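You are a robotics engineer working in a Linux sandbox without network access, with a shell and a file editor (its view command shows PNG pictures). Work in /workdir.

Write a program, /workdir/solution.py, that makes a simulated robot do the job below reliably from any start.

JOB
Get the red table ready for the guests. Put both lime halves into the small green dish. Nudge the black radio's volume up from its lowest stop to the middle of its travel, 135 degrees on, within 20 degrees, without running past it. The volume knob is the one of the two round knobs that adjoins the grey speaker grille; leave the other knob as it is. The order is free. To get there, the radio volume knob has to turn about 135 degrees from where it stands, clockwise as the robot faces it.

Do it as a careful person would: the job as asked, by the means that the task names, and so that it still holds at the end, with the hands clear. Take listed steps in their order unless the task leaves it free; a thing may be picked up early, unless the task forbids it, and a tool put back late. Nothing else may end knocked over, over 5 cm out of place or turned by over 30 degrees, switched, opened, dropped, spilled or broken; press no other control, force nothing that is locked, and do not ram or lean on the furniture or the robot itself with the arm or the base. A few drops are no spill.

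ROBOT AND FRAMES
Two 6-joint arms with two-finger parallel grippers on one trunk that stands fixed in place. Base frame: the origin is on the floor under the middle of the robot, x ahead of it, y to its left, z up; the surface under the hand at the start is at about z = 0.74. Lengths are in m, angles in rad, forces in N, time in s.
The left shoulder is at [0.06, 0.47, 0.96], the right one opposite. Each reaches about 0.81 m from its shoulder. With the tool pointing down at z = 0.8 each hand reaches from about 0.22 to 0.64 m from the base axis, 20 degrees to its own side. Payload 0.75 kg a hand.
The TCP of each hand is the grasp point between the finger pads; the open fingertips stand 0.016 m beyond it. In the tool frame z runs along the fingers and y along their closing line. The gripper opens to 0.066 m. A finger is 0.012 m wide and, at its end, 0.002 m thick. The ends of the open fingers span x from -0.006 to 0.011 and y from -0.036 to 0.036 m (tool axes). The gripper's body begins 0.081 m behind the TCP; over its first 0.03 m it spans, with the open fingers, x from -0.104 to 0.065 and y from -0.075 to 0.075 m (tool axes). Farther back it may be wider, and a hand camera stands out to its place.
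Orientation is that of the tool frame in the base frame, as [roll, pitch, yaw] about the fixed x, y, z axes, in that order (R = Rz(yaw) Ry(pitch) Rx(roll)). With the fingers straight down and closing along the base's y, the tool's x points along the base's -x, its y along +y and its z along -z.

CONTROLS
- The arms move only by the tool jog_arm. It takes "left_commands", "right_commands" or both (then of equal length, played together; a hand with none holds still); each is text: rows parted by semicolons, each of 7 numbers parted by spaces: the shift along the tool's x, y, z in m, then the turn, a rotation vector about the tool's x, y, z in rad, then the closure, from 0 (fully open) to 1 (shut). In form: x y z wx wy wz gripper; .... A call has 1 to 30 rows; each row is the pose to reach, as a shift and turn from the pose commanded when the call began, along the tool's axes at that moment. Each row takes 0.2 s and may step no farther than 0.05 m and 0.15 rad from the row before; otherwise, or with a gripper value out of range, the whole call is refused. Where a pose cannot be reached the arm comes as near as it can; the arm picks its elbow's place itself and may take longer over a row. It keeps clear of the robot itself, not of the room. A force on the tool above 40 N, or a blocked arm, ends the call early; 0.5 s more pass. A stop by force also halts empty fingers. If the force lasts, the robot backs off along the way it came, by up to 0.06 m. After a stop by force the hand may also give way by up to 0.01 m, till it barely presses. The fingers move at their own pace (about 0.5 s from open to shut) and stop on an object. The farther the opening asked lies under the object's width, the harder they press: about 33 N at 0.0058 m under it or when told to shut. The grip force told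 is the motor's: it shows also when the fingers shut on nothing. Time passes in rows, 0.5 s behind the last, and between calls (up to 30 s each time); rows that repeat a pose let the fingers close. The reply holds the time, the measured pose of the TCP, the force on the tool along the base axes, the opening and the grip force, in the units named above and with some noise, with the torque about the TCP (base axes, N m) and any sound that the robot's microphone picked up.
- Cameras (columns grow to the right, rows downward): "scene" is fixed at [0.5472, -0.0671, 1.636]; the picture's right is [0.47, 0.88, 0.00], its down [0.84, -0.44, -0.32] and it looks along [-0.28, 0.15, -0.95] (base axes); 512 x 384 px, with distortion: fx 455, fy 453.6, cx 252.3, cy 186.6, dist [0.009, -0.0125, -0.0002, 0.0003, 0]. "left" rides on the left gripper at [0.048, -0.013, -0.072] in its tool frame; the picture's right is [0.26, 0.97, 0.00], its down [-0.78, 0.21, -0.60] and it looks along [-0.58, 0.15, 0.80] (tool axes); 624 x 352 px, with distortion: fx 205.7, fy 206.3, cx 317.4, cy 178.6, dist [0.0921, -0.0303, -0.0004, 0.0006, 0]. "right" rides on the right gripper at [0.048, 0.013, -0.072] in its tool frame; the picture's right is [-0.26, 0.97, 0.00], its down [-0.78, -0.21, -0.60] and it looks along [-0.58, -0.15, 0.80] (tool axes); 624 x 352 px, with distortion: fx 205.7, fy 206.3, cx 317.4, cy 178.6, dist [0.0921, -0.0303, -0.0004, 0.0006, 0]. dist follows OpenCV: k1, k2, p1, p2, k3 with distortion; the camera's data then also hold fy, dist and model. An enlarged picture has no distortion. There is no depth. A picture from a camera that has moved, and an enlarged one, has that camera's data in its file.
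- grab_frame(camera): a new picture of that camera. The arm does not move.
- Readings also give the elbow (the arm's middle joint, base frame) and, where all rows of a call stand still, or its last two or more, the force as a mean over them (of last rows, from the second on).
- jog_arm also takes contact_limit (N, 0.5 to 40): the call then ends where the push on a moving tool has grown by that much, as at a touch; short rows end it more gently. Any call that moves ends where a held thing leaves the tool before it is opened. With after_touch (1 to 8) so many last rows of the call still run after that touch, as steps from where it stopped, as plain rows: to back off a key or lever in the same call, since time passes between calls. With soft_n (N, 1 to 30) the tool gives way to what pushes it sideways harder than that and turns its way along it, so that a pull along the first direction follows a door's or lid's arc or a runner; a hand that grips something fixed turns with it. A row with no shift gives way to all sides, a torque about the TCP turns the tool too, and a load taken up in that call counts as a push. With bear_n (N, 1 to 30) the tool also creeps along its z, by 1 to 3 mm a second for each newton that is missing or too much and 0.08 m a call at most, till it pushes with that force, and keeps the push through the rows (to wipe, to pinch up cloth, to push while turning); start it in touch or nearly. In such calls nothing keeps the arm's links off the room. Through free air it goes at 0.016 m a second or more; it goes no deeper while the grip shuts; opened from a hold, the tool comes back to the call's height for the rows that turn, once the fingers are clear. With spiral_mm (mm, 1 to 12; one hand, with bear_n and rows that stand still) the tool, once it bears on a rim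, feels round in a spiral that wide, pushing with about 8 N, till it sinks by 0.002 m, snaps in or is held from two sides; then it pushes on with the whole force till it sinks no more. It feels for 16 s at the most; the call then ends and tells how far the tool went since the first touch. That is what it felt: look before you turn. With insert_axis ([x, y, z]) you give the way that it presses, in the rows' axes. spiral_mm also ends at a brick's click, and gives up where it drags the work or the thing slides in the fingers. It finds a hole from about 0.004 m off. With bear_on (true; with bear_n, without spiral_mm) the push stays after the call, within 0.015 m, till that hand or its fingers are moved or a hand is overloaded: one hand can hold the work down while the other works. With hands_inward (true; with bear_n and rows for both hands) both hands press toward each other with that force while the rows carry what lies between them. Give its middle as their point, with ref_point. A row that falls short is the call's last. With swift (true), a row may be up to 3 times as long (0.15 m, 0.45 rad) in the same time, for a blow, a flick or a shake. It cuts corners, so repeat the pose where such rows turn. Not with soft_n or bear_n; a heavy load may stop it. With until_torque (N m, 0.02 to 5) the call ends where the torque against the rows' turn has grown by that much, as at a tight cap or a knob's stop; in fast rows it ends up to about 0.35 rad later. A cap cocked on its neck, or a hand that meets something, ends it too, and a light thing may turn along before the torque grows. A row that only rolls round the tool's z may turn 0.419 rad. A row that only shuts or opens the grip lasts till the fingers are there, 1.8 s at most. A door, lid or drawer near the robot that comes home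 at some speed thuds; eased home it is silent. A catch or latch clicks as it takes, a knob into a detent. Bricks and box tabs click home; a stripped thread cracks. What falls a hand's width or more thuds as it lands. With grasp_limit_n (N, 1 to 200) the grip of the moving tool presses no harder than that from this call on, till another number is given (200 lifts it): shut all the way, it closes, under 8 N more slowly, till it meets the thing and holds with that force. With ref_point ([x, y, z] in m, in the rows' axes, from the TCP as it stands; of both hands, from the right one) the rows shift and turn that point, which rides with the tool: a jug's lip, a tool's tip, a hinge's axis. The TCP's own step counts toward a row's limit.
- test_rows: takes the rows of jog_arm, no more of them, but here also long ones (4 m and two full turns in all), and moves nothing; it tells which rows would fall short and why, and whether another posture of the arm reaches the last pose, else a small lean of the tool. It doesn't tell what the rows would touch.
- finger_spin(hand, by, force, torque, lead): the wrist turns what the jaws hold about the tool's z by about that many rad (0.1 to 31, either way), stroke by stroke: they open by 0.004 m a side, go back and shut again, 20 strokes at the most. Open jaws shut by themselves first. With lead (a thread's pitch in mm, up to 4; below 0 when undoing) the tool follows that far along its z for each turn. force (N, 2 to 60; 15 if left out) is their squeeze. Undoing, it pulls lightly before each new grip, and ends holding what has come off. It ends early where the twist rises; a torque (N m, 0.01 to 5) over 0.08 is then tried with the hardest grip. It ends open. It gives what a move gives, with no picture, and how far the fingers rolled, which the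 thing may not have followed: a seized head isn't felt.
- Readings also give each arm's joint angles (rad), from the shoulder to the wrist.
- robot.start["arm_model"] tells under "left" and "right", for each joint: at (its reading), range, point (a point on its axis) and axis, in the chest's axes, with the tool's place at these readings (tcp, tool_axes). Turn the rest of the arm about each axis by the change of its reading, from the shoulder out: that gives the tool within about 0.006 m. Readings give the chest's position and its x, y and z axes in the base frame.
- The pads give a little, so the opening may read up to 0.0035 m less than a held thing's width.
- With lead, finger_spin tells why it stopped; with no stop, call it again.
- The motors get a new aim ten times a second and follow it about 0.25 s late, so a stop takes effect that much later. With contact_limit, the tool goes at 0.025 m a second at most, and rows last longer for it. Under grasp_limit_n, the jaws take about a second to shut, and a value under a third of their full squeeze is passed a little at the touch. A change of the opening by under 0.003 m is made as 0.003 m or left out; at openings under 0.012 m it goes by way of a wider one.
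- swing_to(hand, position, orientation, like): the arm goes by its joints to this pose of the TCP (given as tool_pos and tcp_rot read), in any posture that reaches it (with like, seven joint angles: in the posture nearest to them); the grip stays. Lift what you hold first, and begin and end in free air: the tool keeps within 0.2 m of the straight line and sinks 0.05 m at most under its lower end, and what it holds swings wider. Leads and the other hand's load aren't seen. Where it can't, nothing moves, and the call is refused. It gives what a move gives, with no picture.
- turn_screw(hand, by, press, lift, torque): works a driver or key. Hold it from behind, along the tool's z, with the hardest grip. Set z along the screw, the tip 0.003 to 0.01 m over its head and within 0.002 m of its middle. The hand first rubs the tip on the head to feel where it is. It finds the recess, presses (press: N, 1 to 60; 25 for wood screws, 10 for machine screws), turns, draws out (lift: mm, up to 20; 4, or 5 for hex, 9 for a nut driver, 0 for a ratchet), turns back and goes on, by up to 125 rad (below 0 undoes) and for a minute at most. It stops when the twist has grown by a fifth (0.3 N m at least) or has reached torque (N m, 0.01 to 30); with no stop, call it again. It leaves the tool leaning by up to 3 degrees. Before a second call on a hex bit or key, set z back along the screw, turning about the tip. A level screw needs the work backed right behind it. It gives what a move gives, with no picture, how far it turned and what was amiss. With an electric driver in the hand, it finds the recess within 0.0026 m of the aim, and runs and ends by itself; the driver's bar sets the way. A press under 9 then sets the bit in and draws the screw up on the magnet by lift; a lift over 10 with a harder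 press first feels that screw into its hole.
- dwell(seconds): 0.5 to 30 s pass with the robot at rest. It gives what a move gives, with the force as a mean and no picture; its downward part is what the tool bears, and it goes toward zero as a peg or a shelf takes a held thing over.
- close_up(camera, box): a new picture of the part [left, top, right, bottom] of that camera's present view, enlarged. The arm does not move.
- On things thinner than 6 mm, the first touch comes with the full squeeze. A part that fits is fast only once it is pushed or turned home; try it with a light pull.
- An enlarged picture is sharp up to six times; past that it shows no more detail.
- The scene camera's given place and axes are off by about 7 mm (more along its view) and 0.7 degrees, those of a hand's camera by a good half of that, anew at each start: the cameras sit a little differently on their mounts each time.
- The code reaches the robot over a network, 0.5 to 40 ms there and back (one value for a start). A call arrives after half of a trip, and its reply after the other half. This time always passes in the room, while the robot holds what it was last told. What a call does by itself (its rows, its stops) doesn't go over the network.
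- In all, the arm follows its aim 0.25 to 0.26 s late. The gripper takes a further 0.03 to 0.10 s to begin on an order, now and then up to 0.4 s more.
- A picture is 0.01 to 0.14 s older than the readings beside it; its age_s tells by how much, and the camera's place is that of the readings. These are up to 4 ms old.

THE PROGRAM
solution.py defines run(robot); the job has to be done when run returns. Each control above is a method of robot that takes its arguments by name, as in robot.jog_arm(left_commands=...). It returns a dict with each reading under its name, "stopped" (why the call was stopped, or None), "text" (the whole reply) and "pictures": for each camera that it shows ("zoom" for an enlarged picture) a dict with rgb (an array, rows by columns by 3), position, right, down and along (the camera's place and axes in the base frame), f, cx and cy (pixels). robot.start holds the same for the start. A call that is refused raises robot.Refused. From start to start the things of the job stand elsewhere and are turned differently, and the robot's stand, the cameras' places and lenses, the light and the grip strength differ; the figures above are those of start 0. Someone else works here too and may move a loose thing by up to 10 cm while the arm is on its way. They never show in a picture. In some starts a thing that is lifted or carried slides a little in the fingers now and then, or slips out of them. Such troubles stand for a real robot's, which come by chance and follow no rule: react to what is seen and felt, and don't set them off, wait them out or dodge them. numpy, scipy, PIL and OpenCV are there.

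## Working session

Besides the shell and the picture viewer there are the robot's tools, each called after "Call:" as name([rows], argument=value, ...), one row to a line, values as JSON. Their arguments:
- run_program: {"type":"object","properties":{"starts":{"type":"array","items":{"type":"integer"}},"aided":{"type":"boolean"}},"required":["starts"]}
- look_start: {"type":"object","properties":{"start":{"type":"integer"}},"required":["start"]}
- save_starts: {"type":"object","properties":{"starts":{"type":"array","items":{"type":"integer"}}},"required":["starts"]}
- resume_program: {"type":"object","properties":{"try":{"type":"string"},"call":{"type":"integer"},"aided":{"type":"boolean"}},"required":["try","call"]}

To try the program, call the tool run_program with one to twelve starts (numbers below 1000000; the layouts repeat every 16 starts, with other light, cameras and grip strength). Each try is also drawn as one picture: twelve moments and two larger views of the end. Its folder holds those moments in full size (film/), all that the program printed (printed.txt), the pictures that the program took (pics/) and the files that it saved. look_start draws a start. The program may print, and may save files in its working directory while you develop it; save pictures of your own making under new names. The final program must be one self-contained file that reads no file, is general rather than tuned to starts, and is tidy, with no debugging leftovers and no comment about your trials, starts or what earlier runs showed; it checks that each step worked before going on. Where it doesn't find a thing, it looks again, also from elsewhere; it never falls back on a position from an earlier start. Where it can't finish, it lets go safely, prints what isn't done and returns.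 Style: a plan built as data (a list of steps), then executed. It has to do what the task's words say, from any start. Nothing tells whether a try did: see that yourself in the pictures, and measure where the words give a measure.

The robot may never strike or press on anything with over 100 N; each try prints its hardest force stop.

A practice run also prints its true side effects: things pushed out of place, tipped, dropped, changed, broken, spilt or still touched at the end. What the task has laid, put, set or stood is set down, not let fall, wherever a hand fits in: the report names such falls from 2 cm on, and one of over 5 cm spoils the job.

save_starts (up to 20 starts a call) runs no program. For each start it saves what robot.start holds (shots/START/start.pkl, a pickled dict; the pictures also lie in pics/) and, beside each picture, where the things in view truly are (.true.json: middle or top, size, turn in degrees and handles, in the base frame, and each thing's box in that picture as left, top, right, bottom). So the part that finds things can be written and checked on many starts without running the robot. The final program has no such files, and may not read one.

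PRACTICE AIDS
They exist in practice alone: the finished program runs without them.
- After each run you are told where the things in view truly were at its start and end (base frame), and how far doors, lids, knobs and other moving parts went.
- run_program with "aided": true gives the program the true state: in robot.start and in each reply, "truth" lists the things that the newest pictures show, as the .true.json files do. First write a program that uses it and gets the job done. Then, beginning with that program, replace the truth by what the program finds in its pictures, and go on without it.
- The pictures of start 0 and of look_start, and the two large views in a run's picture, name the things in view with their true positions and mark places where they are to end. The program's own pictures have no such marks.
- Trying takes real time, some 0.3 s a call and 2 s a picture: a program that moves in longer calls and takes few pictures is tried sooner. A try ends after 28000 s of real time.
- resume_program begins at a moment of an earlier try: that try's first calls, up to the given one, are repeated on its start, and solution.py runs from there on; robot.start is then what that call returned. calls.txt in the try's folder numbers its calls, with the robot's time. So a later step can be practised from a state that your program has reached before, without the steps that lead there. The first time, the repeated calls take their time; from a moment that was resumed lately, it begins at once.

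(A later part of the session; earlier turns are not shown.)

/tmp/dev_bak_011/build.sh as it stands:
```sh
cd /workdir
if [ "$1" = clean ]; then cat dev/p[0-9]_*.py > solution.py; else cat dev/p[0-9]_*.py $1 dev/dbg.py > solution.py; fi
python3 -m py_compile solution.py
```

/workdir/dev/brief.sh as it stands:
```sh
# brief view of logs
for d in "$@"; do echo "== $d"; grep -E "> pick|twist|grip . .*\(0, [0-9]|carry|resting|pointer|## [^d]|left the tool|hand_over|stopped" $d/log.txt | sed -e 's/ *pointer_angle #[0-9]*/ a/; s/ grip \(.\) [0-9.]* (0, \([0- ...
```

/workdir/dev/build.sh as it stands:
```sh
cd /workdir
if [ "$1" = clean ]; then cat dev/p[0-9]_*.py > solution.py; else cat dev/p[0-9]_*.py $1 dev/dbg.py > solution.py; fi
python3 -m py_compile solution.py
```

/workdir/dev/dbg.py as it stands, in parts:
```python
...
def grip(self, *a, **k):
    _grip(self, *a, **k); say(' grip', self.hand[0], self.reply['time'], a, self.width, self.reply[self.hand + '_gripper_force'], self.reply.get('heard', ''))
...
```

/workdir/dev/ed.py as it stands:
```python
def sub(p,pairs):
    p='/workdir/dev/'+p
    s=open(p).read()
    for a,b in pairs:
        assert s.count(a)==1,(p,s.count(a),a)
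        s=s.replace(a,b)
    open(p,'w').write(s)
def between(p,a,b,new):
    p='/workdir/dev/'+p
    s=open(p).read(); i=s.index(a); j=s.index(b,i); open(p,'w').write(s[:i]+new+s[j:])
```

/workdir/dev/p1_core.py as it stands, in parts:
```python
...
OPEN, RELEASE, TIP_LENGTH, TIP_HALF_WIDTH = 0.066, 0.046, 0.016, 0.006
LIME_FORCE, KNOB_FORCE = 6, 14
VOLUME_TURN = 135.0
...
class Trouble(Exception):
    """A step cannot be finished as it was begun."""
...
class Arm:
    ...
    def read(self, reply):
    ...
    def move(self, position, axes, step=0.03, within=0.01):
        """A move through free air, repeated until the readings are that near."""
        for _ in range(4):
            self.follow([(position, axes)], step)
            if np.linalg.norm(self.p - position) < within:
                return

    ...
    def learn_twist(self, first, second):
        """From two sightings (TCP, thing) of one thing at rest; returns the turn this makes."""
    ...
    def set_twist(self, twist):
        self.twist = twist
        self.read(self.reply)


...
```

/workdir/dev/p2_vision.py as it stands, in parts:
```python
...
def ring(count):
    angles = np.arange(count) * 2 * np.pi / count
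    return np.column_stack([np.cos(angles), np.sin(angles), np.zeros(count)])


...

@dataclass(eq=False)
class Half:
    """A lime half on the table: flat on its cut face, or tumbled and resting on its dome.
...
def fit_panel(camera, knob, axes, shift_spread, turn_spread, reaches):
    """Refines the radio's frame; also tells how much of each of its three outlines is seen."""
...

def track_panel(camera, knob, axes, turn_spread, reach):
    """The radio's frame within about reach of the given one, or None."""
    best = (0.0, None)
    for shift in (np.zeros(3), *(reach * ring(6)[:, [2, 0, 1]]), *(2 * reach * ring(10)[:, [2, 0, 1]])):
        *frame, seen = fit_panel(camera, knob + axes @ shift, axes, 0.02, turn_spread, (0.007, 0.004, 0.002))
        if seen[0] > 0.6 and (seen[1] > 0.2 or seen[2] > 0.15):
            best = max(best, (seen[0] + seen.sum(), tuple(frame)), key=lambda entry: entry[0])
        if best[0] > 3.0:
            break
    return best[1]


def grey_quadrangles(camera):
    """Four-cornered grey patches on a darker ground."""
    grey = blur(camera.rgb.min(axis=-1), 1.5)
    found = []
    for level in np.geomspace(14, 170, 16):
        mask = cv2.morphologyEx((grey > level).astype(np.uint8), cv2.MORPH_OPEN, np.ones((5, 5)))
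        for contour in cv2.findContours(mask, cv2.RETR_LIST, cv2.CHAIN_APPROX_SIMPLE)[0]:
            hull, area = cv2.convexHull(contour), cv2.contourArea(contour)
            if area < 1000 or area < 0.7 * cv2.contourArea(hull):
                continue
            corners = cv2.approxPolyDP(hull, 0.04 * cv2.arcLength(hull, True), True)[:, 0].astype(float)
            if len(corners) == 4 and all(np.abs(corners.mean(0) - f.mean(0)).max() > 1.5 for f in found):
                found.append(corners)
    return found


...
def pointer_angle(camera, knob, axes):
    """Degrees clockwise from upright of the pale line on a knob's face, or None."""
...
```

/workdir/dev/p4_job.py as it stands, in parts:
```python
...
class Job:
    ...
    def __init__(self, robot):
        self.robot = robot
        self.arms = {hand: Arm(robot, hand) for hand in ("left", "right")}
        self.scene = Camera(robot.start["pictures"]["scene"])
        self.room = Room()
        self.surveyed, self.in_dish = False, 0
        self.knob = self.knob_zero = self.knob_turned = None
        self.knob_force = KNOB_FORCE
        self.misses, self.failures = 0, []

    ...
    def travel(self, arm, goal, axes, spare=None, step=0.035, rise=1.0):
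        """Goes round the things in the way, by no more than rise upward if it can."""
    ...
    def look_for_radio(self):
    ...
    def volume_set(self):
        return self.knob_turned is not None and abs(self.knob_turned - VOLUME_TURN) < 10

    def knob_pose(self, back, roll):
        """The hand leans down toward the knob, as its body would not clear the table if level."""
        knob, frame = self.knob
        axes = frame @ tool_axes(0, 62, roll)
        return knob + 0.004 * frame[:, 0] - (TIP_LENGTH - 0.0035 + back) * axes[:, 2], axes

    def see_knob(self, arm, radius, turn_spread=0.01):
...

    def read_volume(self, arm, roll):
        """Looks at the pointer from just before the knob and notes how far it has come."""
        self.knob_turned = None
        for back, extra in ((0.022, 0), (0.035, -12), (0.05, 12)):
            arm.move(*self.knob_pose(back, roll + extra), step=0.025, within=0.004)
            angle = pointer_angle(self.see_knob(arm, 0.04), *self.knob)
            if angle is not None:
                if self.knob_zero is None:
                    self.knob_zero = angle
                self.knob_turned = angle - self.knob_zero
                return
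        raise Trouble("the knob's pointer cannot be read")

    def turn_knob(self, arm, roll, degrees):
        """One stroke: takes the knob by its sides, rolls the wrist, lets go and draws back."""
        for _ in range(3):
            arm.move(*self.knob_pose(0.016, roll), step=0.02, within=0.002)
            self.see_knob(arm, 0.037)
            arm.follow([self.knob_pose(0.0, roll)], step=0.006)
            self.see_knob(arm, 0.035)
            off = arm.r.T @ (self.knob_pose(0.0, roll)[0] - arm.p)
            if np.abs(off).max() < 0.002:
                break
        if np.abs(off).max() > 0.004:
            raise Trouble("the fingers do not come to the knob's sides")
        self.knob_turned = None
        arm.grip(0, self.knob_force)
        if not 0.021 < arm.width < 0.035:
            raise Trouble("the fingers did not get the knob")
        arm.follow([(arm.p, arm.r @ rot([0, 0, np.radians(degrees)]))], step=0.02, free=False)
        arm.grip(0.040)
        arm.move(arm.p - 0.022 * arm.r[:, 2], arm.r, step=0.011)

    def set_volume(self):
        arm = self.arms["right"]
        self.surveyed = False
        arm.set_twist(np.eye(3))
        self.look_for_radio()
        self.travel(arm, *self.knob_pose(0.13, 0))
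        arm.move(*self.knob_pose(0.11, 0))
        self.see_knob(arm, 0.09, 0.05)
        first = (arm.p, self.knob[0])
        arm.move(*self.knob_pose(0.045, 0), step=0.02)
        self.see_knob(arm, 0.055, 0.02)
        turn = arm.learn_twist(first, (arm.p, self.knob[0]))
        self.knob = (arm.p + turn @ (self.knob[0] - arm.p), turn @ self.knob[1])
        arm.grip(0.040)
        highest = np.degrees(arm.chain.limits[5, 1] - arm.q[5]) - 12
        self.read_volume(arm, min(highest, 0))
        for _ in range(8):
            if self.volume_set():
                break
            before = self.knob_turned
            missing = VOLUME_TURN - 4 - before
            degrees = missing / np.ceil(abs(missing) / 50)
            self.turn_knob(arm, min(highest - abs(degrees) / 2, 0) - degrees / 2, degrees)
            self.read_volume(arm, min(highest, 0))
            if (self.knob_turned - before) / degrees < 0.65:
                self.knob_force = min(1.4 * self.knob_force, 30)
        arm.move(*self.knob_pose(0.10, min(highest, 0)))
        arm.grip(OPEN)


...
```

```bash
cd /workdir; python3 - <<'E'
exec(open('dev/ed.py').read())
between('p2_vision.py','def track_panel','def grey_quadrangles','''def track_panel(camera, knob, axes, turn_spread, reach):
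    """The radio's frame within twice reach of the given one, or None."""
    shifts = np.vstack([np.zeros(3), reach * ring(6), 2 * reach * ring(10)])[:, [2, 0, 1]]
    fits = [fit_panel(camera, knob + axes @ shift, axes, 0.02, turn_spread, (0.007, 0.004, 0.002))
            for shift in shifts]
    knob, axes, seen = max(fits, key=lambda fit: fit[2] @ [2, 1, 1])
    return (knob, axes) if seen[0] > 0.6 and (seen[1] > 0.2 or seen[2] > 0.15) else None


''')
between('p4_job.py','    def read_volume','    def turn_knob','''    def read_volume(self, arm, roll, expected=(0, 0)):
        """Notes how far the pointer has come; an angle outside the expected ones needs a second view."""
        self.knob_turned, angles = None, []
        for back, extra in ((0.022, 0), (0.032, -12), (0.045, 8), (0.028, -28)):
            arm.move(*self.knob_pose(back, roll + extra), step=0.025, within=0.004)
            angle = pointer_angle(self.see_knob(arm, 0.04), *self.knob)
            if angle is None:
                continue
            zero = angle if self.knob_zero is None else self.knob_zero
            if min(expected) < angle - zero < max(expected) or any(abs(angle - seen) < 5 for seen in angles):
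                self.knob_zero, self.knob_turned = zero, angle - zero
                return
            angles.append(angle)
        raise Trouble("the knob's pointer cannot be read")

''')
between('p4_job.py','    def set_volume','@dataclass\nclass Load','''    def come_to_knob(self, arm):
        """Brings the hand before the knob; returns how far it can roll clockwise from upright."""
        roll = -15 * self.knob_visits
        self.knob_visits += 1
        arm.set_twist(np.eye(3))
        self.look_for_radio()
        self.travel(arm, *self.knob_pose(0.13, roll))
        arm.move(*self.knob_pose(0.11, roll))
        self.see_knob(arm, 0.09, 0.05)
        first = (arm.p, self.knob[0])
        arm.move(*self.knob_pose(0.045, roll), step=0.02)
        self.see_knob(arm, 0.055, 0.02)
        turn = arm.learn_twist(first, (arm.p, self.knob[0]))
        self.knob = (arm.p + turn @ (self.knob[0] - arm.p), turn @ self.knob[1])
        arm.grip(0.040)
        return roll + np.degrees(arm.chain.limits[5, 1] - arm.q[5]) - 12

    def set_volume(self):
        """Turns the knob in short strokes, each aimed a little short of the middle."""
        arm = self.arms["right"]
        self.surveyed = False
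        highest = self.come_to_knob(arm)
        self.read_volume(arm, min(highest, 0))
        for _ in range(8):
            if self.volume_set():
                break
            before = self.knob_turned
            missing = VOLUME_TURN - 4 - before
            degrees = missing / np.ceil(abs(missing) / 50)
            self.turn_knob(arm, min(highest - abs(degrees) / 2, 0) - degrees / 2, degrees)
            self.read_volume(arm, min(highest, 0), before + degrees * np.array([0.5, 1.2]))
            if (self.knob_turned - before) / degrees < 0.65:
                self.knob_force = min(1.4 * self.knob_force, 30)
        arm.move(*self.knob_pose(0.10, min(highest, 0)))
        arm.grip(OPEN)


''')
sub('p4_job.py',[("self.knob_force = KNOB_FORCE","self.knob_force, self.knob_visits = KNOB_FORCE, 0")])
E
sh dev/build.sh; sh dev/brief.sh runs/014_start{49,51,53,62,63,68}
```

```text
== runs/014_start49

> left [0.3378 0.1371 0.74 ] (-30, 0); tw [-0.9 2.3 0.4]; g6 0.0374 6.1 ; c -20 -0.0; rp [-0.006 0. 0.0043];
> left [ 0.307 -0.1387 0.74 ] (-80, 32); tw [0. 0. 0.];## : the half is no longer where it was seen;
> right [ 0.3857 -0.1686 0.74 ] (50, 0); tw [-0.6 -0.1 -0. ]; g6 0.0401 5.0 ;> hand_over right; c 30 -0.0; SLIP t120.5 r5;## : the right arm stopped: stopped in row 5 (right hand): the held th; g6 0.0 24.9 ;
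> right [ 0.3773 -0.1318 0.74 ] (50, 0); tw [-0.7 -0.1 -0. ]; g6 0.0399 5.6 ;> hand_over right; c 30 -0.0; SLIP t159.5 r2;## : the right arm stopped: stopped in row 2 (right hand): the held th; g6 0.0 2.6 ;
> left [ 0.3206 -0.0012 0.74 ] (-30, 0); tw [-0.7 2.2 0.4]; g6 0.0401 4.5 ; c -20 -0.0; rp [ 0.016 -0.008 0.0225]; tw [-0.2 -1. -0.1]; a 0.6; g14 0.0294 13.4 ; a 41.4; g14 0.0292 13.1 ; a 91.3; g14 0.0292 12.4 ; a 129.4;
== runs/014_start51

> left [ 0.3203 -0.0374 0.74 ] (-30, 8); tw [-0.1 -2.1 0.2]; g6 0.0381 4.7 ; c -20 8.0; SLIP t61.1 r5;## : the left arm stopped: stopped in row 5 (left hand): the held thin; g6 0.0 7.5 ;
> left [ 0.3207 -0.0322 0.74 ] (-30, 16); tw [ 0. -2. 0.1]; g6 0.0371 4.6 ; c -20 16.0; SLIP t100.8 r7;## : the left arm stopped: stopped in row 7 (left hand): the held thin; g6 0.0 0.1 ;
> left [0.3569 0.0075 0.74 ] (10, 8); tw [ 0.2 -2.2 -0.1]; g6 0.0409 4.7 ; c -20 8.0; rp [0.004 0. 0.0048];
> left [0.258 0.0976 0.74 ] (-160, 8); tw [ 1. -1.9 -0.1]; g6 0.0395 5.9 ; c -20 8.0; SLIP t185.7 r3;## : the left arm stopped: stopped in row 3 (left hand): the held thin; g6 0.0115 0.1 ;
> left [0.2563 0.1016 0.74 ] (-30, -16); tw [ 0.2 -1.7 -0.4]; g6 0.0388 5.1 ; c 70 -16.0; rp [-0.008 -0.016 0.0225];## volume knob at the middle of its travel: the volume knob is no long;## volume knob at the middle of its travel: the volume knob is no long;## volume knob at the middle of its travel: the volume knob is no long;## volume knob at the middle of its travel: the volume knob is no long;## NOT DONE: volume knob at the middle of its travel (the volume knob ;
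== runs/014_start53

> left [0.2609 0.2091 0.74 ] (0, -8); tw [ 2.5 -4.9 -0.3]; g6 0.0398 6.4 ; c -20 -8.0; rp [ 0.006 -0.002 0.0079];
> left [ 0.3634 -0.0767 0.74 ] (-50, 24); tw [ 0.7 -3.9 1. ]; g6 0.0369 7.1 ; c -20 16.0; rp [-0.02 0.006 0.0246]; tw [-1. -0.1 -1.4]; a 0.9; g14 0.0289 12.2 ; a 27.5; g19.5 0.0278 18.2 ; a 54.5; g19.5 0.0283 19.0 ; a 91.1; g19.5 0.0281 18.8 ; a 117.4; g27.4 0.0268 27.0 ; a 128.8;
== runs/014_start62

> right [0.3002 0.0687 0.74 ] (30, 16); tw [-0.6 -2.5 0.1]; g6 0.0376 4.8 ; c 30 16.0; rp [0.006 0.004 0.0063];
> right [ 0.3643 -0.0882 0.74 ] (30, 16); tw [-1. -2.4 0.1]; g6 0.0376 6.2 ; c 30 16.0; rp [-0.014 -0.008 0.0224]; tw [0.5 0.4 1.1]; a 0.6; g14 0.0293 12.6 ; a 38.4; g14 0.0293 12.9 ; a 90.5; g14 0.0291 12.7 ; a 122.7; g14 0.0271 12.6 ; a 128.5;
== runs/014_start63

> left [ 0.2926 -0.0094 0.74 ] (-30, 8); tw [-0.1 -2.9 0.4]; g6 0.0387 5.2 ; c -10 8.0; rp [0.006 0. 0.0046];
> left [ 0.3787 -0.0818 0.74 ] (-50, 24); tw [-0.5 -1.6 0.6]; g6 0.0365 4.5 ; c -10 16.0; rp [-0.02 0.006 0.025]; tw [-1.2 -1.2 -1.7]; a 0.5; g14 0.0293 12.0 ; a 46.0; g14 0.0289 13.0 ; a 90.6; g14 0.0289 12.6 ; a 133.1;
== runs/014_start68

> left [0.257 0.1699 0.74 ] (0, -8); tw [-1.5 -1.4 -0.5]; g6 0.04 4.1 ; c -20 -8.0; rp [-0.006 0.002 0.0066];
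> left [ 0.3811 -0.0327 0.74 ] (-180, -24); tw [-1.1 -0.8 -1. ]; g6 0.0377 4.5 ; c -20 -16.0; rp [ 0.02 -0.006 0.0247]; tw [ 0.6 -0.7 1.1]; a 1.0; g14 0.0288 12.5 ; a 29.6; g14 0.0278 12.5 ; a 67.4; g14 0.028 12.7 ; a 89.9; g14 0.0285 11.8 ; a 119.6; g14 0.027 12.2 ; a 129.8;
```

Call:
run_program(starts=[51,59,70,72,74,77,82,87])

```text
start 51: the program ran to its end; ended at 267 s after 182 calls; force stops 0; side effects: none; picture: runs/015_start51/film.png
truly, at the start (base frame, m): lime half middle [0.33, -0.038, 0.75], turned 82.0 degrees; lime dish middle [0.493, 0.094, 0.76], turned 30.0 degrees; lime half middle [0.266, 0.098, 0.75], turned 47.0 degrees; radio volume knob middle [0.511, -0.202, 0.796], turned to 0.0 degrees (shut 0.0, open 270.0); radio tuning knob middle [0.511, -0.249, 0.796], turned to 0.0 degrees (shut 0.0, open 270.0); radio middle [0.562, -0.15, 0.836], turned -90.0 degrees; domino 3-3 middle [0.36, -0.336, 0.744], turned 87.0 degrees; domino 1-3 middle [0.42, -0.336, 0.744], turned 91.0 degrees; domino 0-4 middle [0.3, -0.336, 0.744], turned 92.0 degrees; domino 1-6 middle [0.36, -0.37, 0.744], turned 89.0 degrees; domino 6-6 middle [0.48, -0.336, 0.744], turned 86.0 degrees; domino 1-2 middle [0.42, -0.37, 0.744], turned 93.0 degrees; domino 4-6 middle [0.3, -0.37, 0.744], turned 94.0 degrees; domino 0-1 middle [0.48, -0.37, 0.744], turned 88.0 degrees; domino 4-5 middle [0.36, -0.404, 0.744], turned 91.0 degrees; domino 0-6 middle [0.42, -0.404, 0.744], turned 86.0 degrees
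truly, at the end (base frame, m): lime half middle [0.501, 0.093, 0.754], turned 106.0 degrees; lime dish middle [0.493, 0.094, 0.76], turned 30.0 degrees; lime half middle [0.48, 0.103, 0.764], turned -173.0 degrees; radio volume knob middle [0.512, -0.203, 0.796], turned to 130.2 degrees (shut 0.0, open 270.0); domino 0-0 middle [0.3, -0.404, 0.744], turned 87.0 degrees; domino 2-4 middle [0.3, -0.438, 0.744], turned 89.0 degrees; domino 4-6 middle [0.3, -0.37, 0.744], turned 94.0 degrees; domino 2-6 middle [0.3, -0.472, 0.744], turned 91.0 degrees; domino 0-4 middle [0.3, -0.336, 0.744], turned 92.0 degrees; domino 3-5 middle [0.3, -0.506, 0.744], turned 93.0 degrees; domino 4-5 middle [0.36, -0.404, 0.744], turned 91.0 degrees; domino 3-4 middle [0.36, -0.438, 0.744], turned 93.0 degrees; domino 1-6 middle [0.36, -0.37, 0.744], turned 89.0 degrees; domino 2-5 middle [0.36, -0.472, 0.744], turned 86.0 degrees; domino 0-3 middle [0.3, -0.54, 0.744], turned 86.0 degrees; domino 3-3 middle [0.36, -0.336, 0.744], turned 87.0 degrees
truly, parts that move: radio volume knob turns from 0 (shut) to 270 (open) degrees: 0 at the start, 0 to 130.2 on the way, 130.2 at the end; radio tuning knob turns from 0 (shut) to 270 (open) degrees: 0 at the start, 0 to 0 on the way, 0 at the end
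: the left  5 (left hand): the held thing left the tool;

start 59: the program ran to its end; ended at 217 s after 162 calls; force stops 0; side effects: none; picture: runs/015_start59/film.png
truly, at the start (base frame, m): lime half middle [0.257, -0.06, 0.75], turned 72.0 degrees; lime dish middle [0.467, 0.126, 0.76], turned 178.0 degrees; lime half middle [0.34, 0.14, 0.75], turned 179.0 degrees; radio volume knob middle [0.461, -0.202, 0.796], turned to 0.0 degrees (shut 0.0, open 270.0); radio tuning knob middle [0.461, -0.249, 0.796], turned to 0.0 degrees (shut 0.0, open 270.0); radio middle [0.512, -0.15, 0.836], turned -90.0 degrees; domino 6-6 middle [0.43, -0.336, 0.744], turned 86.0 degrees; domino 1-3 middle [0.37, -0.336, 0.744], turned 91.0 degrees; domino 3-3 middle [0.31, -0.336, 0.744], turned 87.0 degrees; domino 0-1 middle [0.43, -0.37, 0.744], turned 88.0 degrees; domino 1-2 middle [0.37, -0.37, 0.744], turned 93.0 degrees; domino 1-6 middle [0.31, -0.37, 0.744], turned 89.0 degrees; domino 0-2 middle [0.43, -0.404, 0.744], turned 90.0 degrees; domino 0-6 middle [0.37, -0.404, 0.744], turned 86.0 degrees; domino 0-4 middle [0.25, -0.336, 0.744], turned 92.0 degrees; domino 4-5 middle [0.31, -0.404, 0.744], turned 91.0 degrees
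truly, at the end (base frame, m): lime half middle [0.449, 0.116, 0.764], turned 93.0 degrees; lime dish middle [0.463, 0.124, 0.76], turned 177.0 degrees; lime half middle [0.471, 0.124, 0.754], turned -172.0 degrees; radio volume knob middle [0.469, -0.205, 0.796], turned to 128.8 degrees (shut 0.0, open 270.0); domino 2-4 middle [0.25, -0.438, 0.744], turned 89.0 degrees; domino 0-0 middle [0.25, -0.404, 0.744], turned 87.0 degrees; domino 3-4 middle [0.31, -0.438, 0.744], turned 93.0 degrees; domino 4-5 middle [0.31, -0.404, 0.744], turned 91.0 degrees; domino 2-6 middle [0.25, -0.472, 0.744], turned 91.0 degrees; domino 4-6 middle [0.25, -0.37, 0.744], turned 94.0 degrees; domino 2-5 middle [0.31, -0.472, 0.744], turned 86.0 degrees; domino 1-6 middle [0.31, -0.37, 0.744], turned 89.0 degrees; domino 3-5 middle [0.25, -0.506, 0.744], turned 93.0 degrees; domino 2-3 middle [0.31, -0.506, 0.744], turned 88.0 degrees; domino 0-4 middle [0.25, -0.336, 0.744], turned 92.0 degrees; domino 3-3 middle [0.31, -0.336, 0.744], turned 87.0 degrees
truly, parts that move: radio volume knob turns from 0 (shut) to 270 (open) degrees: 0 at the start, 0 to 128.8 on the way, 128.8 at the end; radio tuning knob turns from 0 (shut) to 270 (open) degrees: 0 at the start, 0 to 0 on the way, 0 at the end
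: the left  3 (left hand): the held thing left the tool; 
: the left  5 (left hand): the held thing left the tool;

start 70: the program ran to its end; ended at 209 s after 159 calls; force stops 0; side effects: none; picture: runs/015_start70/film.png
truly, at the start (base frame, m): lime half middle [0.269, -0.043, 0.75], turned 25.0 degrees; lime dish middle [0.506, 0.22, 0.76], turned 77.0 degrees; lime half middle [0.32, 0.162, 0.75], turned 73.0 degrees; radio volume knob middle [0.511, -0.152, 0.796], turned to 0.0 degrees (shut 0.0, open 270.0); domino 0-4 middle [0.3, -0.286, 0.744], turned 92.0 degrees; radio tuning knob middle [0.511, -0.199, 0.796], turned to 0.0 degrees (shut 0.0, open 270.0); radio middle [0.562, -0.1, 0.836], turned -90.0 degrees; domino 3-3 middle [0.36, -0.286, 0.744], turned 87.0 degrees; domino 4-6 middle [0.3, -0.32, 0.744], turned 94.0 degrees; domino 1-6 middle [0.36, -0.32, 0.744], turned 89.0 degrees; domino 1-3 middle [0.42, -0.286, 0.744], turned 91.0 degrees; domino 0-0 middle [0.3, -0.354, 0.744], turned 87.0 degrees; domino 1-2 middle [0.42, -0.32, 0.744], turned 93.0 degrees; domino 4-5 middle [0.36, -0.354, 0.744], turned 91.0 degrees; domino 6-6 middle [0.48, -0.286, 0.744], turned 86.0 degrees; domino 2-4 middle [0.3, -0.388, 0.744], turned 89.0 degrees
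truly, at the end (base frame, m): lime half middle [0.489, 0.223, 0.765], turned -172.0 degrees; lime dish middle [0.506, 0.222, 0.76], turned 77.0 degrees; lime half middle [0.511, 0.219, 0.754], turned 92.0 degrees; radio volume knob middle [0.511, -0.149, 0.796], turned to 128.7 degrees (shut 0.0, open 270.0); domino 2-6 middle [0.3, -0.422, 0.744], turned 91.0 degrees; domino 2-4 middle [0.3, -0.388, 0.744], turned 89.0 degrees; domino 3-5 middle [0.3, -0.456, 0.744], turned 93.0 degrees; domino 0-0 middle [0.3, -0.354, 0.744], turned 87.0 degrees; domino 0-3 middle [0.3, -0.49, 0.744], turned 86.0 degrees; domino 2-5 middle [0.36, -0.422, 0.744], turned 86.0 degrees; domino 3-4 middle [0.36, -0.388, 0.744], turned 93.0 degrees; domino 2-3 middle [0.36, -0.456, 0.744], turned 88.0 degrees; domino 4-6 middle [0.3, -0.32, 0.744], turned 94.0 degrees; domino 4-5 middle [0.36, -0.354, 0.744], turned 91.0 degrees; domino 1-1 middle [0.36, -0.49, 0.744], turned 90.0 degrees; domino 1-6 middle [0.36, -0.32, 0.744], turned 89.0 degrees
truly, parts that move: radio volume knob turns from 0 (shut) to 270 (open) degrees: 0 at the start, 0 to 128.7 on the way, 128.7 at the end; radio tuning knob turns from 0 (shut) to 270 (open) degrees: 0 at the start, 0 to 0 on the way, 0 at the end

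start 72: the program ran to its end; ended at 192 s after 144 calls; force stops 0; side effects: none; picture: runs/015_start72/film.png
truly, at the start (base frame, m): lime half middle [0.327, 0.095, 0.75], turned -102.0 degrees; lime dish middle [0.552, 0.196, 0.76], turned 38.0 degrees; lime half middle [0.338, 0.179, 0.75], turned -76.0 degrees; radio volume knob middle [0.561, -0.152, 0.796], turned to 0.0 degrees (shut 0.0, open 270.0); domino 0-4 middle [0.35, -0.286, 0.744], turned 92.0 degrees; domino 3-3 middle [0.41, -0.286, 0.744], turned 87.0 degrees; domino 4-6 middle [0.35, -0.32, 0.744], turned 94.0 degrees; radio tuning knob middle [0.561, -0.199, 0.796], turned to 0.0 degrees (shut 0.0, open 270.0); radio middle [0.612, -0.1, 0.836], turned -90.0 degrees; domino 1-6 middle [0.41, -0.32, 0.744], turned 89.0 degrees; domino 1-3 middle [0.47, -0.286, 0.744], turned 91.0 degrees; domino 0-0 middle [0.35, -0.354, 0.744], turned 87.0 degrees; domino 4-5 middle [0.41, -0.354, 0.744], turned 91.0 degrees; domino 1-2 middle [0.47, -0.32, 0.744], turned 93.0 degrees; domino 2-4 middle [0.35, -0.388, 0.744], turned 89.0 degrees; domino 6-6 middle [0.53, -0.286, 0.744], turned 86.0 degrees
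truly, at the end (base frame, m): lime half middle [0.536, 0.195, 0.764], turned -83.0 degrees; lime dish middle [0.552, 0.196, 0.76], turned 37.0 degrees; lime half middle [0.559, 0.195, 0.754], turned -38.0 degrees; radio volume knob middle [0.561, -0.148, 0.796], turned to 128.5 degrees (shut 0.0, open 270.0); domino 2-6 middle [0.35, -0.422, 0.744], turned 91.0 degrees; domino 3-5 middle [0.35, -0.456, 0.744], turned 93.0 degrees; domino 2-4 middle [0.35, -0.388, 0.744], turned 89.0 degrees; domino 0-3 middle [0.35, -0.49, 0.744], turned 86.0 degrees; domino 0-0 middle [0.35, -0.354, 0.744], turned 87.0 degrees; domino 4-6 middle [0.35, -0.32, 0.744], turned 94.0 degrees; domino 2-5 middle [0.41, -0.422, 0.744], turned 86.0 degrees; domino 2-3 middle [0.41, -0.456, 0.744], turned 88.0 degrees; domino 3-4 middle [0.41, -0.388, 0.744], turned 93.0 degrees; domino 1-1 middle [0.41, -0.49, 0.744], turned 90.0 degrees; domino 4-5 middle [0.41, -0.354, 0.744], turned 91.0 degrees; domino 0-4 middle [0.35, -0.286, 0.744], turned 92.0 degrees
truly, parts that move: radio volume knob turns from 0 (shut) to 270 (open) degrees: 0 at the start, 0 to 128.5 on the way, 128.5 at the end; radio tuning knob turns from 0 (shut) to 270 (open) degrees: 0 at the start, 0 to 0 on the way, 0 at the end

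start 74: the program ran to its end; ended at 321 s after 221 calls; force stops 0; side effects: none; picture: runs/015_start74/film.png
truly, at the start (base frame, m): lime half middle [0.302, -0.095, 0.75], turned -17.0 degrees; lime dish middle [0.5, 0.117, 0.76], turned 24.0 degrees; lime half middle [0.351, 0.036, 0.75], turned -150.0 degrees; radio volume knob middle [0.511, -0.202, 0.796], turned to 0.0 degrees (shut 0.0, open 270.0); radio tuning knob middle [0.511, -0.249, 0.796], turned to 0.0 degrees (shut 0.0, open 270.0); radio middle [0.562, -0.15, 0.836], turned -90.0 degrees; domino 3-3 middle [0.36, -0.336, 0.744], turned 87.0 degrees; domino 1-3 middle [0.42, -0.336, 0.744], turned 91.0 degrees; domino 0-4 middle [0.3, -0.336, 0.744], turned 92.0 degrees; domino 1-6 middle [0.36, -0.37, 0.744], turned 89.0 degrees; domino 6-6 middle [0.48, -0.336, 0.744], turned 86.0 degrees; domino 1-2 middle [0.42, -0.37, 0.744], turned 93.0 degrees; domino 4-6 middle [0.3, -0.37, 0.744], turned 94.0 degrees; domino 0-1 middle [0.48, -0.37, 0.744], turned 88.0 degrees; domino 4-5 middle [0.36, -0.404, 0.744], turned 91.0 degrees; domino 0-6 middle [0.42, -0.404, 0.744], turned 86.0 degrees
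truly, at the end (base frame, m): lime half middle [0.485, 0.113, 0.764], turned -32.0 degrees; lime dish middle [0.501, 0.117, 0.76], turned 23.0 degrees; lime half middle [0.509, 0.116, 0.754], turned -142.0 degrees; radio volume knob middle [0.512, -0.202, 0.796], turned to 126.1 degrees (shut 0.0, open 270.0); domino 0-0 middle [0.3, -0.404, 0.744], turned 87.0 degrees; domino 2-4 middle [0.3, -0.438, 0.744], turned 89.0 degrees; domino 4-6 middle [0.3, -0.37, 0.744], turned 94.0 degrees; domino 2-6 middle [0.3, -0.472, 0.744], turned 91.0 degrees; domino 0-4 middle [0.3, -0.336, 0.744], turned 92.0 degrees; domino 3-5 middle [0.3, -0.506, 0.744], turned 93.0 degrees; domino 4-5 middle [0.36, -0.404, 0.744], turned 91.0 degrees; domino 3-4 middle [0.36, -0.438, 0.744], turned 93.0 degrees; domino 1-6 middle [0.36, -0.37, 0.744], turned 89.0 degrees; domino 2-5 middle [0.36, -0.472, 0.744], turned 86.0 degrees; domino 0-3 middle [0.3, -0.54, 0.744], turned 86.0 degrees; domino 3-3 middle [0.36, -0.336, 0.744], turned 87.0 degrees
truly, parts that move: radio volume knob turns from 0 (shut) to 270 (open) degrees: 0 at the start, 0 to 126.1 on the way, 126.1 at the end; radio tuning knob turns from 0 (shut) to 270 (open) degrees: 0 at the start, 0 to 0 on the way, 0 at the end
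: the left  4 (left hand): the held thing left the tool; 
: the left  6 (left hand): the held thing left the tool; 
: the left  11 (left hand): the held thing left the tool;

start 77: the program ran to its end; ended at 228 s after 148 calls; force stops 0; side effects: none; picture: runs/015_start77/film.png
truly, at the start (base frame, m): lime half middle [0.296, -0.011, 0.75], turned -98.0 degrees; lime dish middle [0.477, 0.05, 0.76], turned 1.0 degrees; lime half middle [0.331, 0.089, 0.75], turned -11.0 degrees; radio volume knob middle [0.461, -0.202, 0.796], turned to 0.0 degrees (shut 0.0, open 270.0); radio middle [0.512, -0.15, 0.836], turned -90.0 degrees; radio tuning knob middle [0.461, -0.249, 0.796], turned to 0.0 degrees (shut 0.0, open 270.0); domino 6-6 middle [0.43, -0.336, 0.744], turned 86.0 degrees; domino 1-3 middle [0.37, -0.336, 0.744], turned 91.0 degrees; domino 3-3 middle [0.31, -0.336, 0.744], turned 87.0 degrees; domino 0-1 middle [0.43, -0.37, 0.744], turned 88.0 degrees; domino 1-2 middle [0.37, -0.37, 0.744], turned 93.0 degrees; domino 1-6 middle [0.31, -0.37, 0.744], turned 89.0 degrees; domino 0-2 middle [0.43, -0.404, 0.744], turned 90.0 degrees; domino 0-6 middle [0.37, -0.404, 0.744], turned 86.0 degrees; domino 0-4 middle [0.25, -0.336, 0.744], turned 92.0 degrees; domino 4-5 middle [0.31, -0.404, 0.744], turned 91.0 degrees
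truly, at the end (base frame, m): lime half middle [0.461, 0.065, 0.764], turned -128.0 degrees; lime dish middle [0.472, 0.052, 0.76], turned 3.0 degrees; lime half middle [0.472, 0.044, 0.754], turned 68.0 degrees; radio volume knob middle [0.461, -0.202, 0.796], turned to 126.7 degrees (shut 0.0, open 270.0); domino 0-0 middle [0.25, -0.404, 0.744], turned 87.0 degrees; domino 2-4 middle [0.25, -0.438, 0.744], turned 89.0 degrees; domino 4-5 middle [0.31, -0.404, 0.744], turned 91.0 degrees; domino 3-4 middle [0.31, -0.438, 0.744], turned 93.0 degrees; domino 4-6 middle [0.25, -0.37, 0.744], turned 94.0 degrees; domino 2-6 middle [0.25, -0.472, 0.744], turned 91.0 degrees; domino 1-6 middle [0.31, -0.37, 0.744], turned 89.0 degrees; domino 2-5 middle [0.31, -0.472, 0.744], turned 86.0 degrees; domino 0-4 middle [0.25, -0.336, 0.744], turned 92.0 degrees; domino 3-5 middle [0.25, -0.506, 0.744], turned 93.0 degrees; domino 3-3 middle [0.31, -0.336, 0.744], turned 87.0 degrees; domino 2-3 middle [0.31, -0.506, 0.744], turned 88.0 degrees
truly, parts that move: radio volume knob turns from 0 (shut) to 270 (open) degrees: 0 at the start, 0 to 126.7 on the way, 126.7 at the end; radio tuning knob turns from 0 (shut) to 270 (open) degrees: 0 at the start, 0 to 0 on the way, 0 at the end
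: the left  6 (left hand): the held thing left the tool;

start 82: the program ran to its end; ended at 206 s after 155 calls; force stops 0; side effects: none; picture: runs/015_start82/film.png
truly, at the start (base frame, m): lime half middle [0.476, 0.018, 0.75], turned 14.0 degrees; lime dish middle [0.534, 0.205, 0.76], turned -79.0 degrees; lime half middle [0.329, -0.025, 0.75], turned -161.0 degrees; radio volume knob middle [0.561, -0.152, 0.796], turned to 0.0 degrees (shut 0.0, open 270.0); domino 0-4 middle [0.35, -0.286, 0.744], turned 92.0 degrees; domino 3-3 middle [0.41, -0.286, 0.744], turned 87.0 degrees; domino 4-6 middle [0.35, -0.32, 0.744], turned 94.0 degrees; radio tuning knob middle [0.561, -0.199, 0.796], turned to 0.0 degrees (shut 0.0, open 270.0); domino 1-6 middle [0.41, -0.32, 0.744], turned 89.0 degrees; domino 1-3 middle [0.47, -0.286, 0.744], turned 91.0 degrees; domino 0-0 middle [0.35, -0.354, 0.744], turned 87.0 degrees; radio middle [0.612, -0.1, 0.836], turned -90.0 degrees; domino 4-5 middle [0.41, -0.354, 0.744], turned 91.0 degrees; domino 1-2 middle [0.47, -0.32, 0.744], turned 93.0 degrees; domino 2-4 middle [0.35, -0.388, 0.744], turned 89.0 degrees; domino 6-6 middle [0.53, -0.286, 0.744], turned 86.0 degrees
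truly, at the end (base frame, m): lime half middle [0.513, 0.212, 0.776], turned 18.0 degrees; lime dish middle [0.533, 0.207, 0.76], turned -78.0 degrees; lime half middle [0.541, 0.204, 0.754], turned -139.0 degrees; radio volume knob middle [0.562, -0.149, 0.796], turned to 128.4 degrees (shut 0.0, open 270.0); domino 2-6 middle [0.35, -0.422, 0.744], turned 91.0 degrees; domino 3-5 middle [0.35, -0.456, 0.744], turned 93.0 degrees; domino 2-4 middle [0.35, -0.388, 0.744], turned 89.0 degrees; domino 0-3 middle [0.35, -0.49, 0.744], turned 86.0 degrees; domino 0-0 middle [0.35, -0.354, 0.744], turned 87.0 degrees; domino 4-6 middle [0.35, -0.32, 0.744], turned 94.0 degrees; domino 2-5 middle [0.41, -0.422, 0.744], turned 86.0 degrees; domino 2-3 middle [0.41, -0.456, 0.744], turned 88.0 degrees; domino 3-4 middle [0.41, -0.388, 0.744], turned 93.0 degrees; domino 1-1 middle [0.41, -0.49, 0.744], turned 90.0 degrees; domino 4-5 middle [0.41, -0.354, 0.744], turned 91.0 degrees; domino 0-4 middle [0.35, -0.286, 0.744], turned 92.0 degrees
truly, parts that move: radio volume knob turns from 0 (shut) to 270 (open) degrees: 0 at the start, 0 to 128.4 on the way, 128.4 at the end; radio tuning knob turns from 0 (shut) to 270 (open) degrees: 0 at the start, 0 to 0 on the way, 0 at the end

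start 87: the program ran to its end; ended at 183 s after 127 calls; force stops 0; side effects: none; picture: runs/015_start87/film.png
truly, at the start (base frame, m): lime half middle [0.38, -0.09, 0.75], turned -144.0 degrees; lime dish middle [0.373, 0.159, 0.76], turned -157.0 degrees; lime half middle [0.267, 0.107, 0.75], turned 111.0 degrees; radio volume knob middle [0.461, -0.202, 0.796], turned to 0.0 degrees (shut 0.0, open 270.0); radio middle [0.512, -0.15, 0.836], turned -90.0 degrees; radio tuning knob middle [0.461, -0.249, 0.796], turned to 0.0 degrees (shut 0.0, open 270.0); domino 3-3 middle [0.31, -0.336, 0.744], turned 87.0 degrees; domino 1-3 middle [0.37, -0.336, 0.744], turned 91.0 degrees; domino 0-4 middle [0.25, -0.336, 0.744], turned 92.0 degrees; domino 6-6 middle [0.43, -0.336, 0.744], turned 86.0 degrees; domino 1-6 middle [0.31, -0.37, 0.744], turned 89.0 degrees; domino 1-2 middle [0.37, -0.37, 0.744], turned 93.0 degrees; domino 4-6 middle [0.25, -0.37, 0.744], turned 94.0 degrees; domino 0-1 middle [0.43, -0.37, 0.744], turned 88.0 degrees; domino 4-5 middle [0.31, -0.404, 0.744], turned 91.0 degrees; domino 0-6 middle [0.37, -0.404, 0.744], turned 86.0 degrees
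truly, at the end (base frame, m): lime half middle [0.388, 0.155, 0.764], turned -113.0 degrees; lime dish middle [0.372, 0.162, 0.76], turned -157.0 degrees; lime half middle [0.369, 0.166, 0.754], turned 90.0 degrees; radio volume knob middle [0.462, -0.202, 0.796], turned to 128.7 degrees (shut 0.0, open 270.0); domino 0-0 middle [0.25, -0.404, 0.744], turned 87.0 degrees; domino 2-4 middle [0.25, -0.438, 0.744], turned 89.0 degrees; domino 4-5 middle [0.31, -0.404, 0.744], turned 91.0 degrees; domino 3-4 middle [0.31, -0.438, 0.744], turned 93.0 degrees; domino 4-6 middle [0.25, -0.37, 0.744], turned 94.0 degrees; domino 2-6 middle [0.25, -0.472, 0.744], turned 91.0 degrees; domino 1-6 middle [0.31, -0.37, 0.744], turned 89.0 degrees; domino 2-5 middle [0.31, -0.472, 0.744], turned 86.0 degrees; domino 0-4 middle [0.25, -0.336, 0.744], turned 92.0 degrees; domino 3-5 middle [0.25, -0.506, 0.744], turned 93.0 degrees; domino 3-3 middle [0.31, -0.336, 0.744], turned 87.0 degrees; domino 2-3 middle [0.31, -0.506, 0.744], turned 88.0 degrees
truly, parts that move: radio volume knob turns from 0 (shut) to 270 (open) degrees: 0 at the start, 0 to 128.7 on the way, 128.7 at the end; radio tuning knob turns from 0 (shut) to 270 (open) degrees: 0 at the start, 0 to 0 on the way, 0 at the end
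```

```bash
cd /workdir; ls; ls dev; wc -l dev/p*.py; cat dev/build.sh
```

```text
__pycache__
dev
m0.png
m1.png
m2.png
m3.png
pics
runs
shots
solution.py
start0
summ.py
v.png
an1.py
an10.py
an11.py
an12.py
an13.py
an14.py
an15.py
an16.py
an17.py
an18.py
an19.py
an2.py
an20.py
an21.py
an3.py
an4.py
an5.py
an6.py
an7.py
an8.py
an9.py
base0.py
brief.sh
build.sh
dbg.py
ed.py
kin.py
load.py
mont.py
p1_core.py
p2_vision.py
p3_room.py
p4_job.py
show.py
v0.pkl
x_flip.py
x_hand.py
  283 dev/p1_core.py
  398 dev/p2_vision.py
  164 dev/p3_room.py
  514 dev/p4_job.py
 1359 total
cd /workdir
if [ "$1" = clean ]; then cat dev/p[0-9]_*.py > solution.py; else cat dev/p[0-9]_*.py $1 dev/dbg.py > solution.py; fi
python3 -m py_compile solution.py
```

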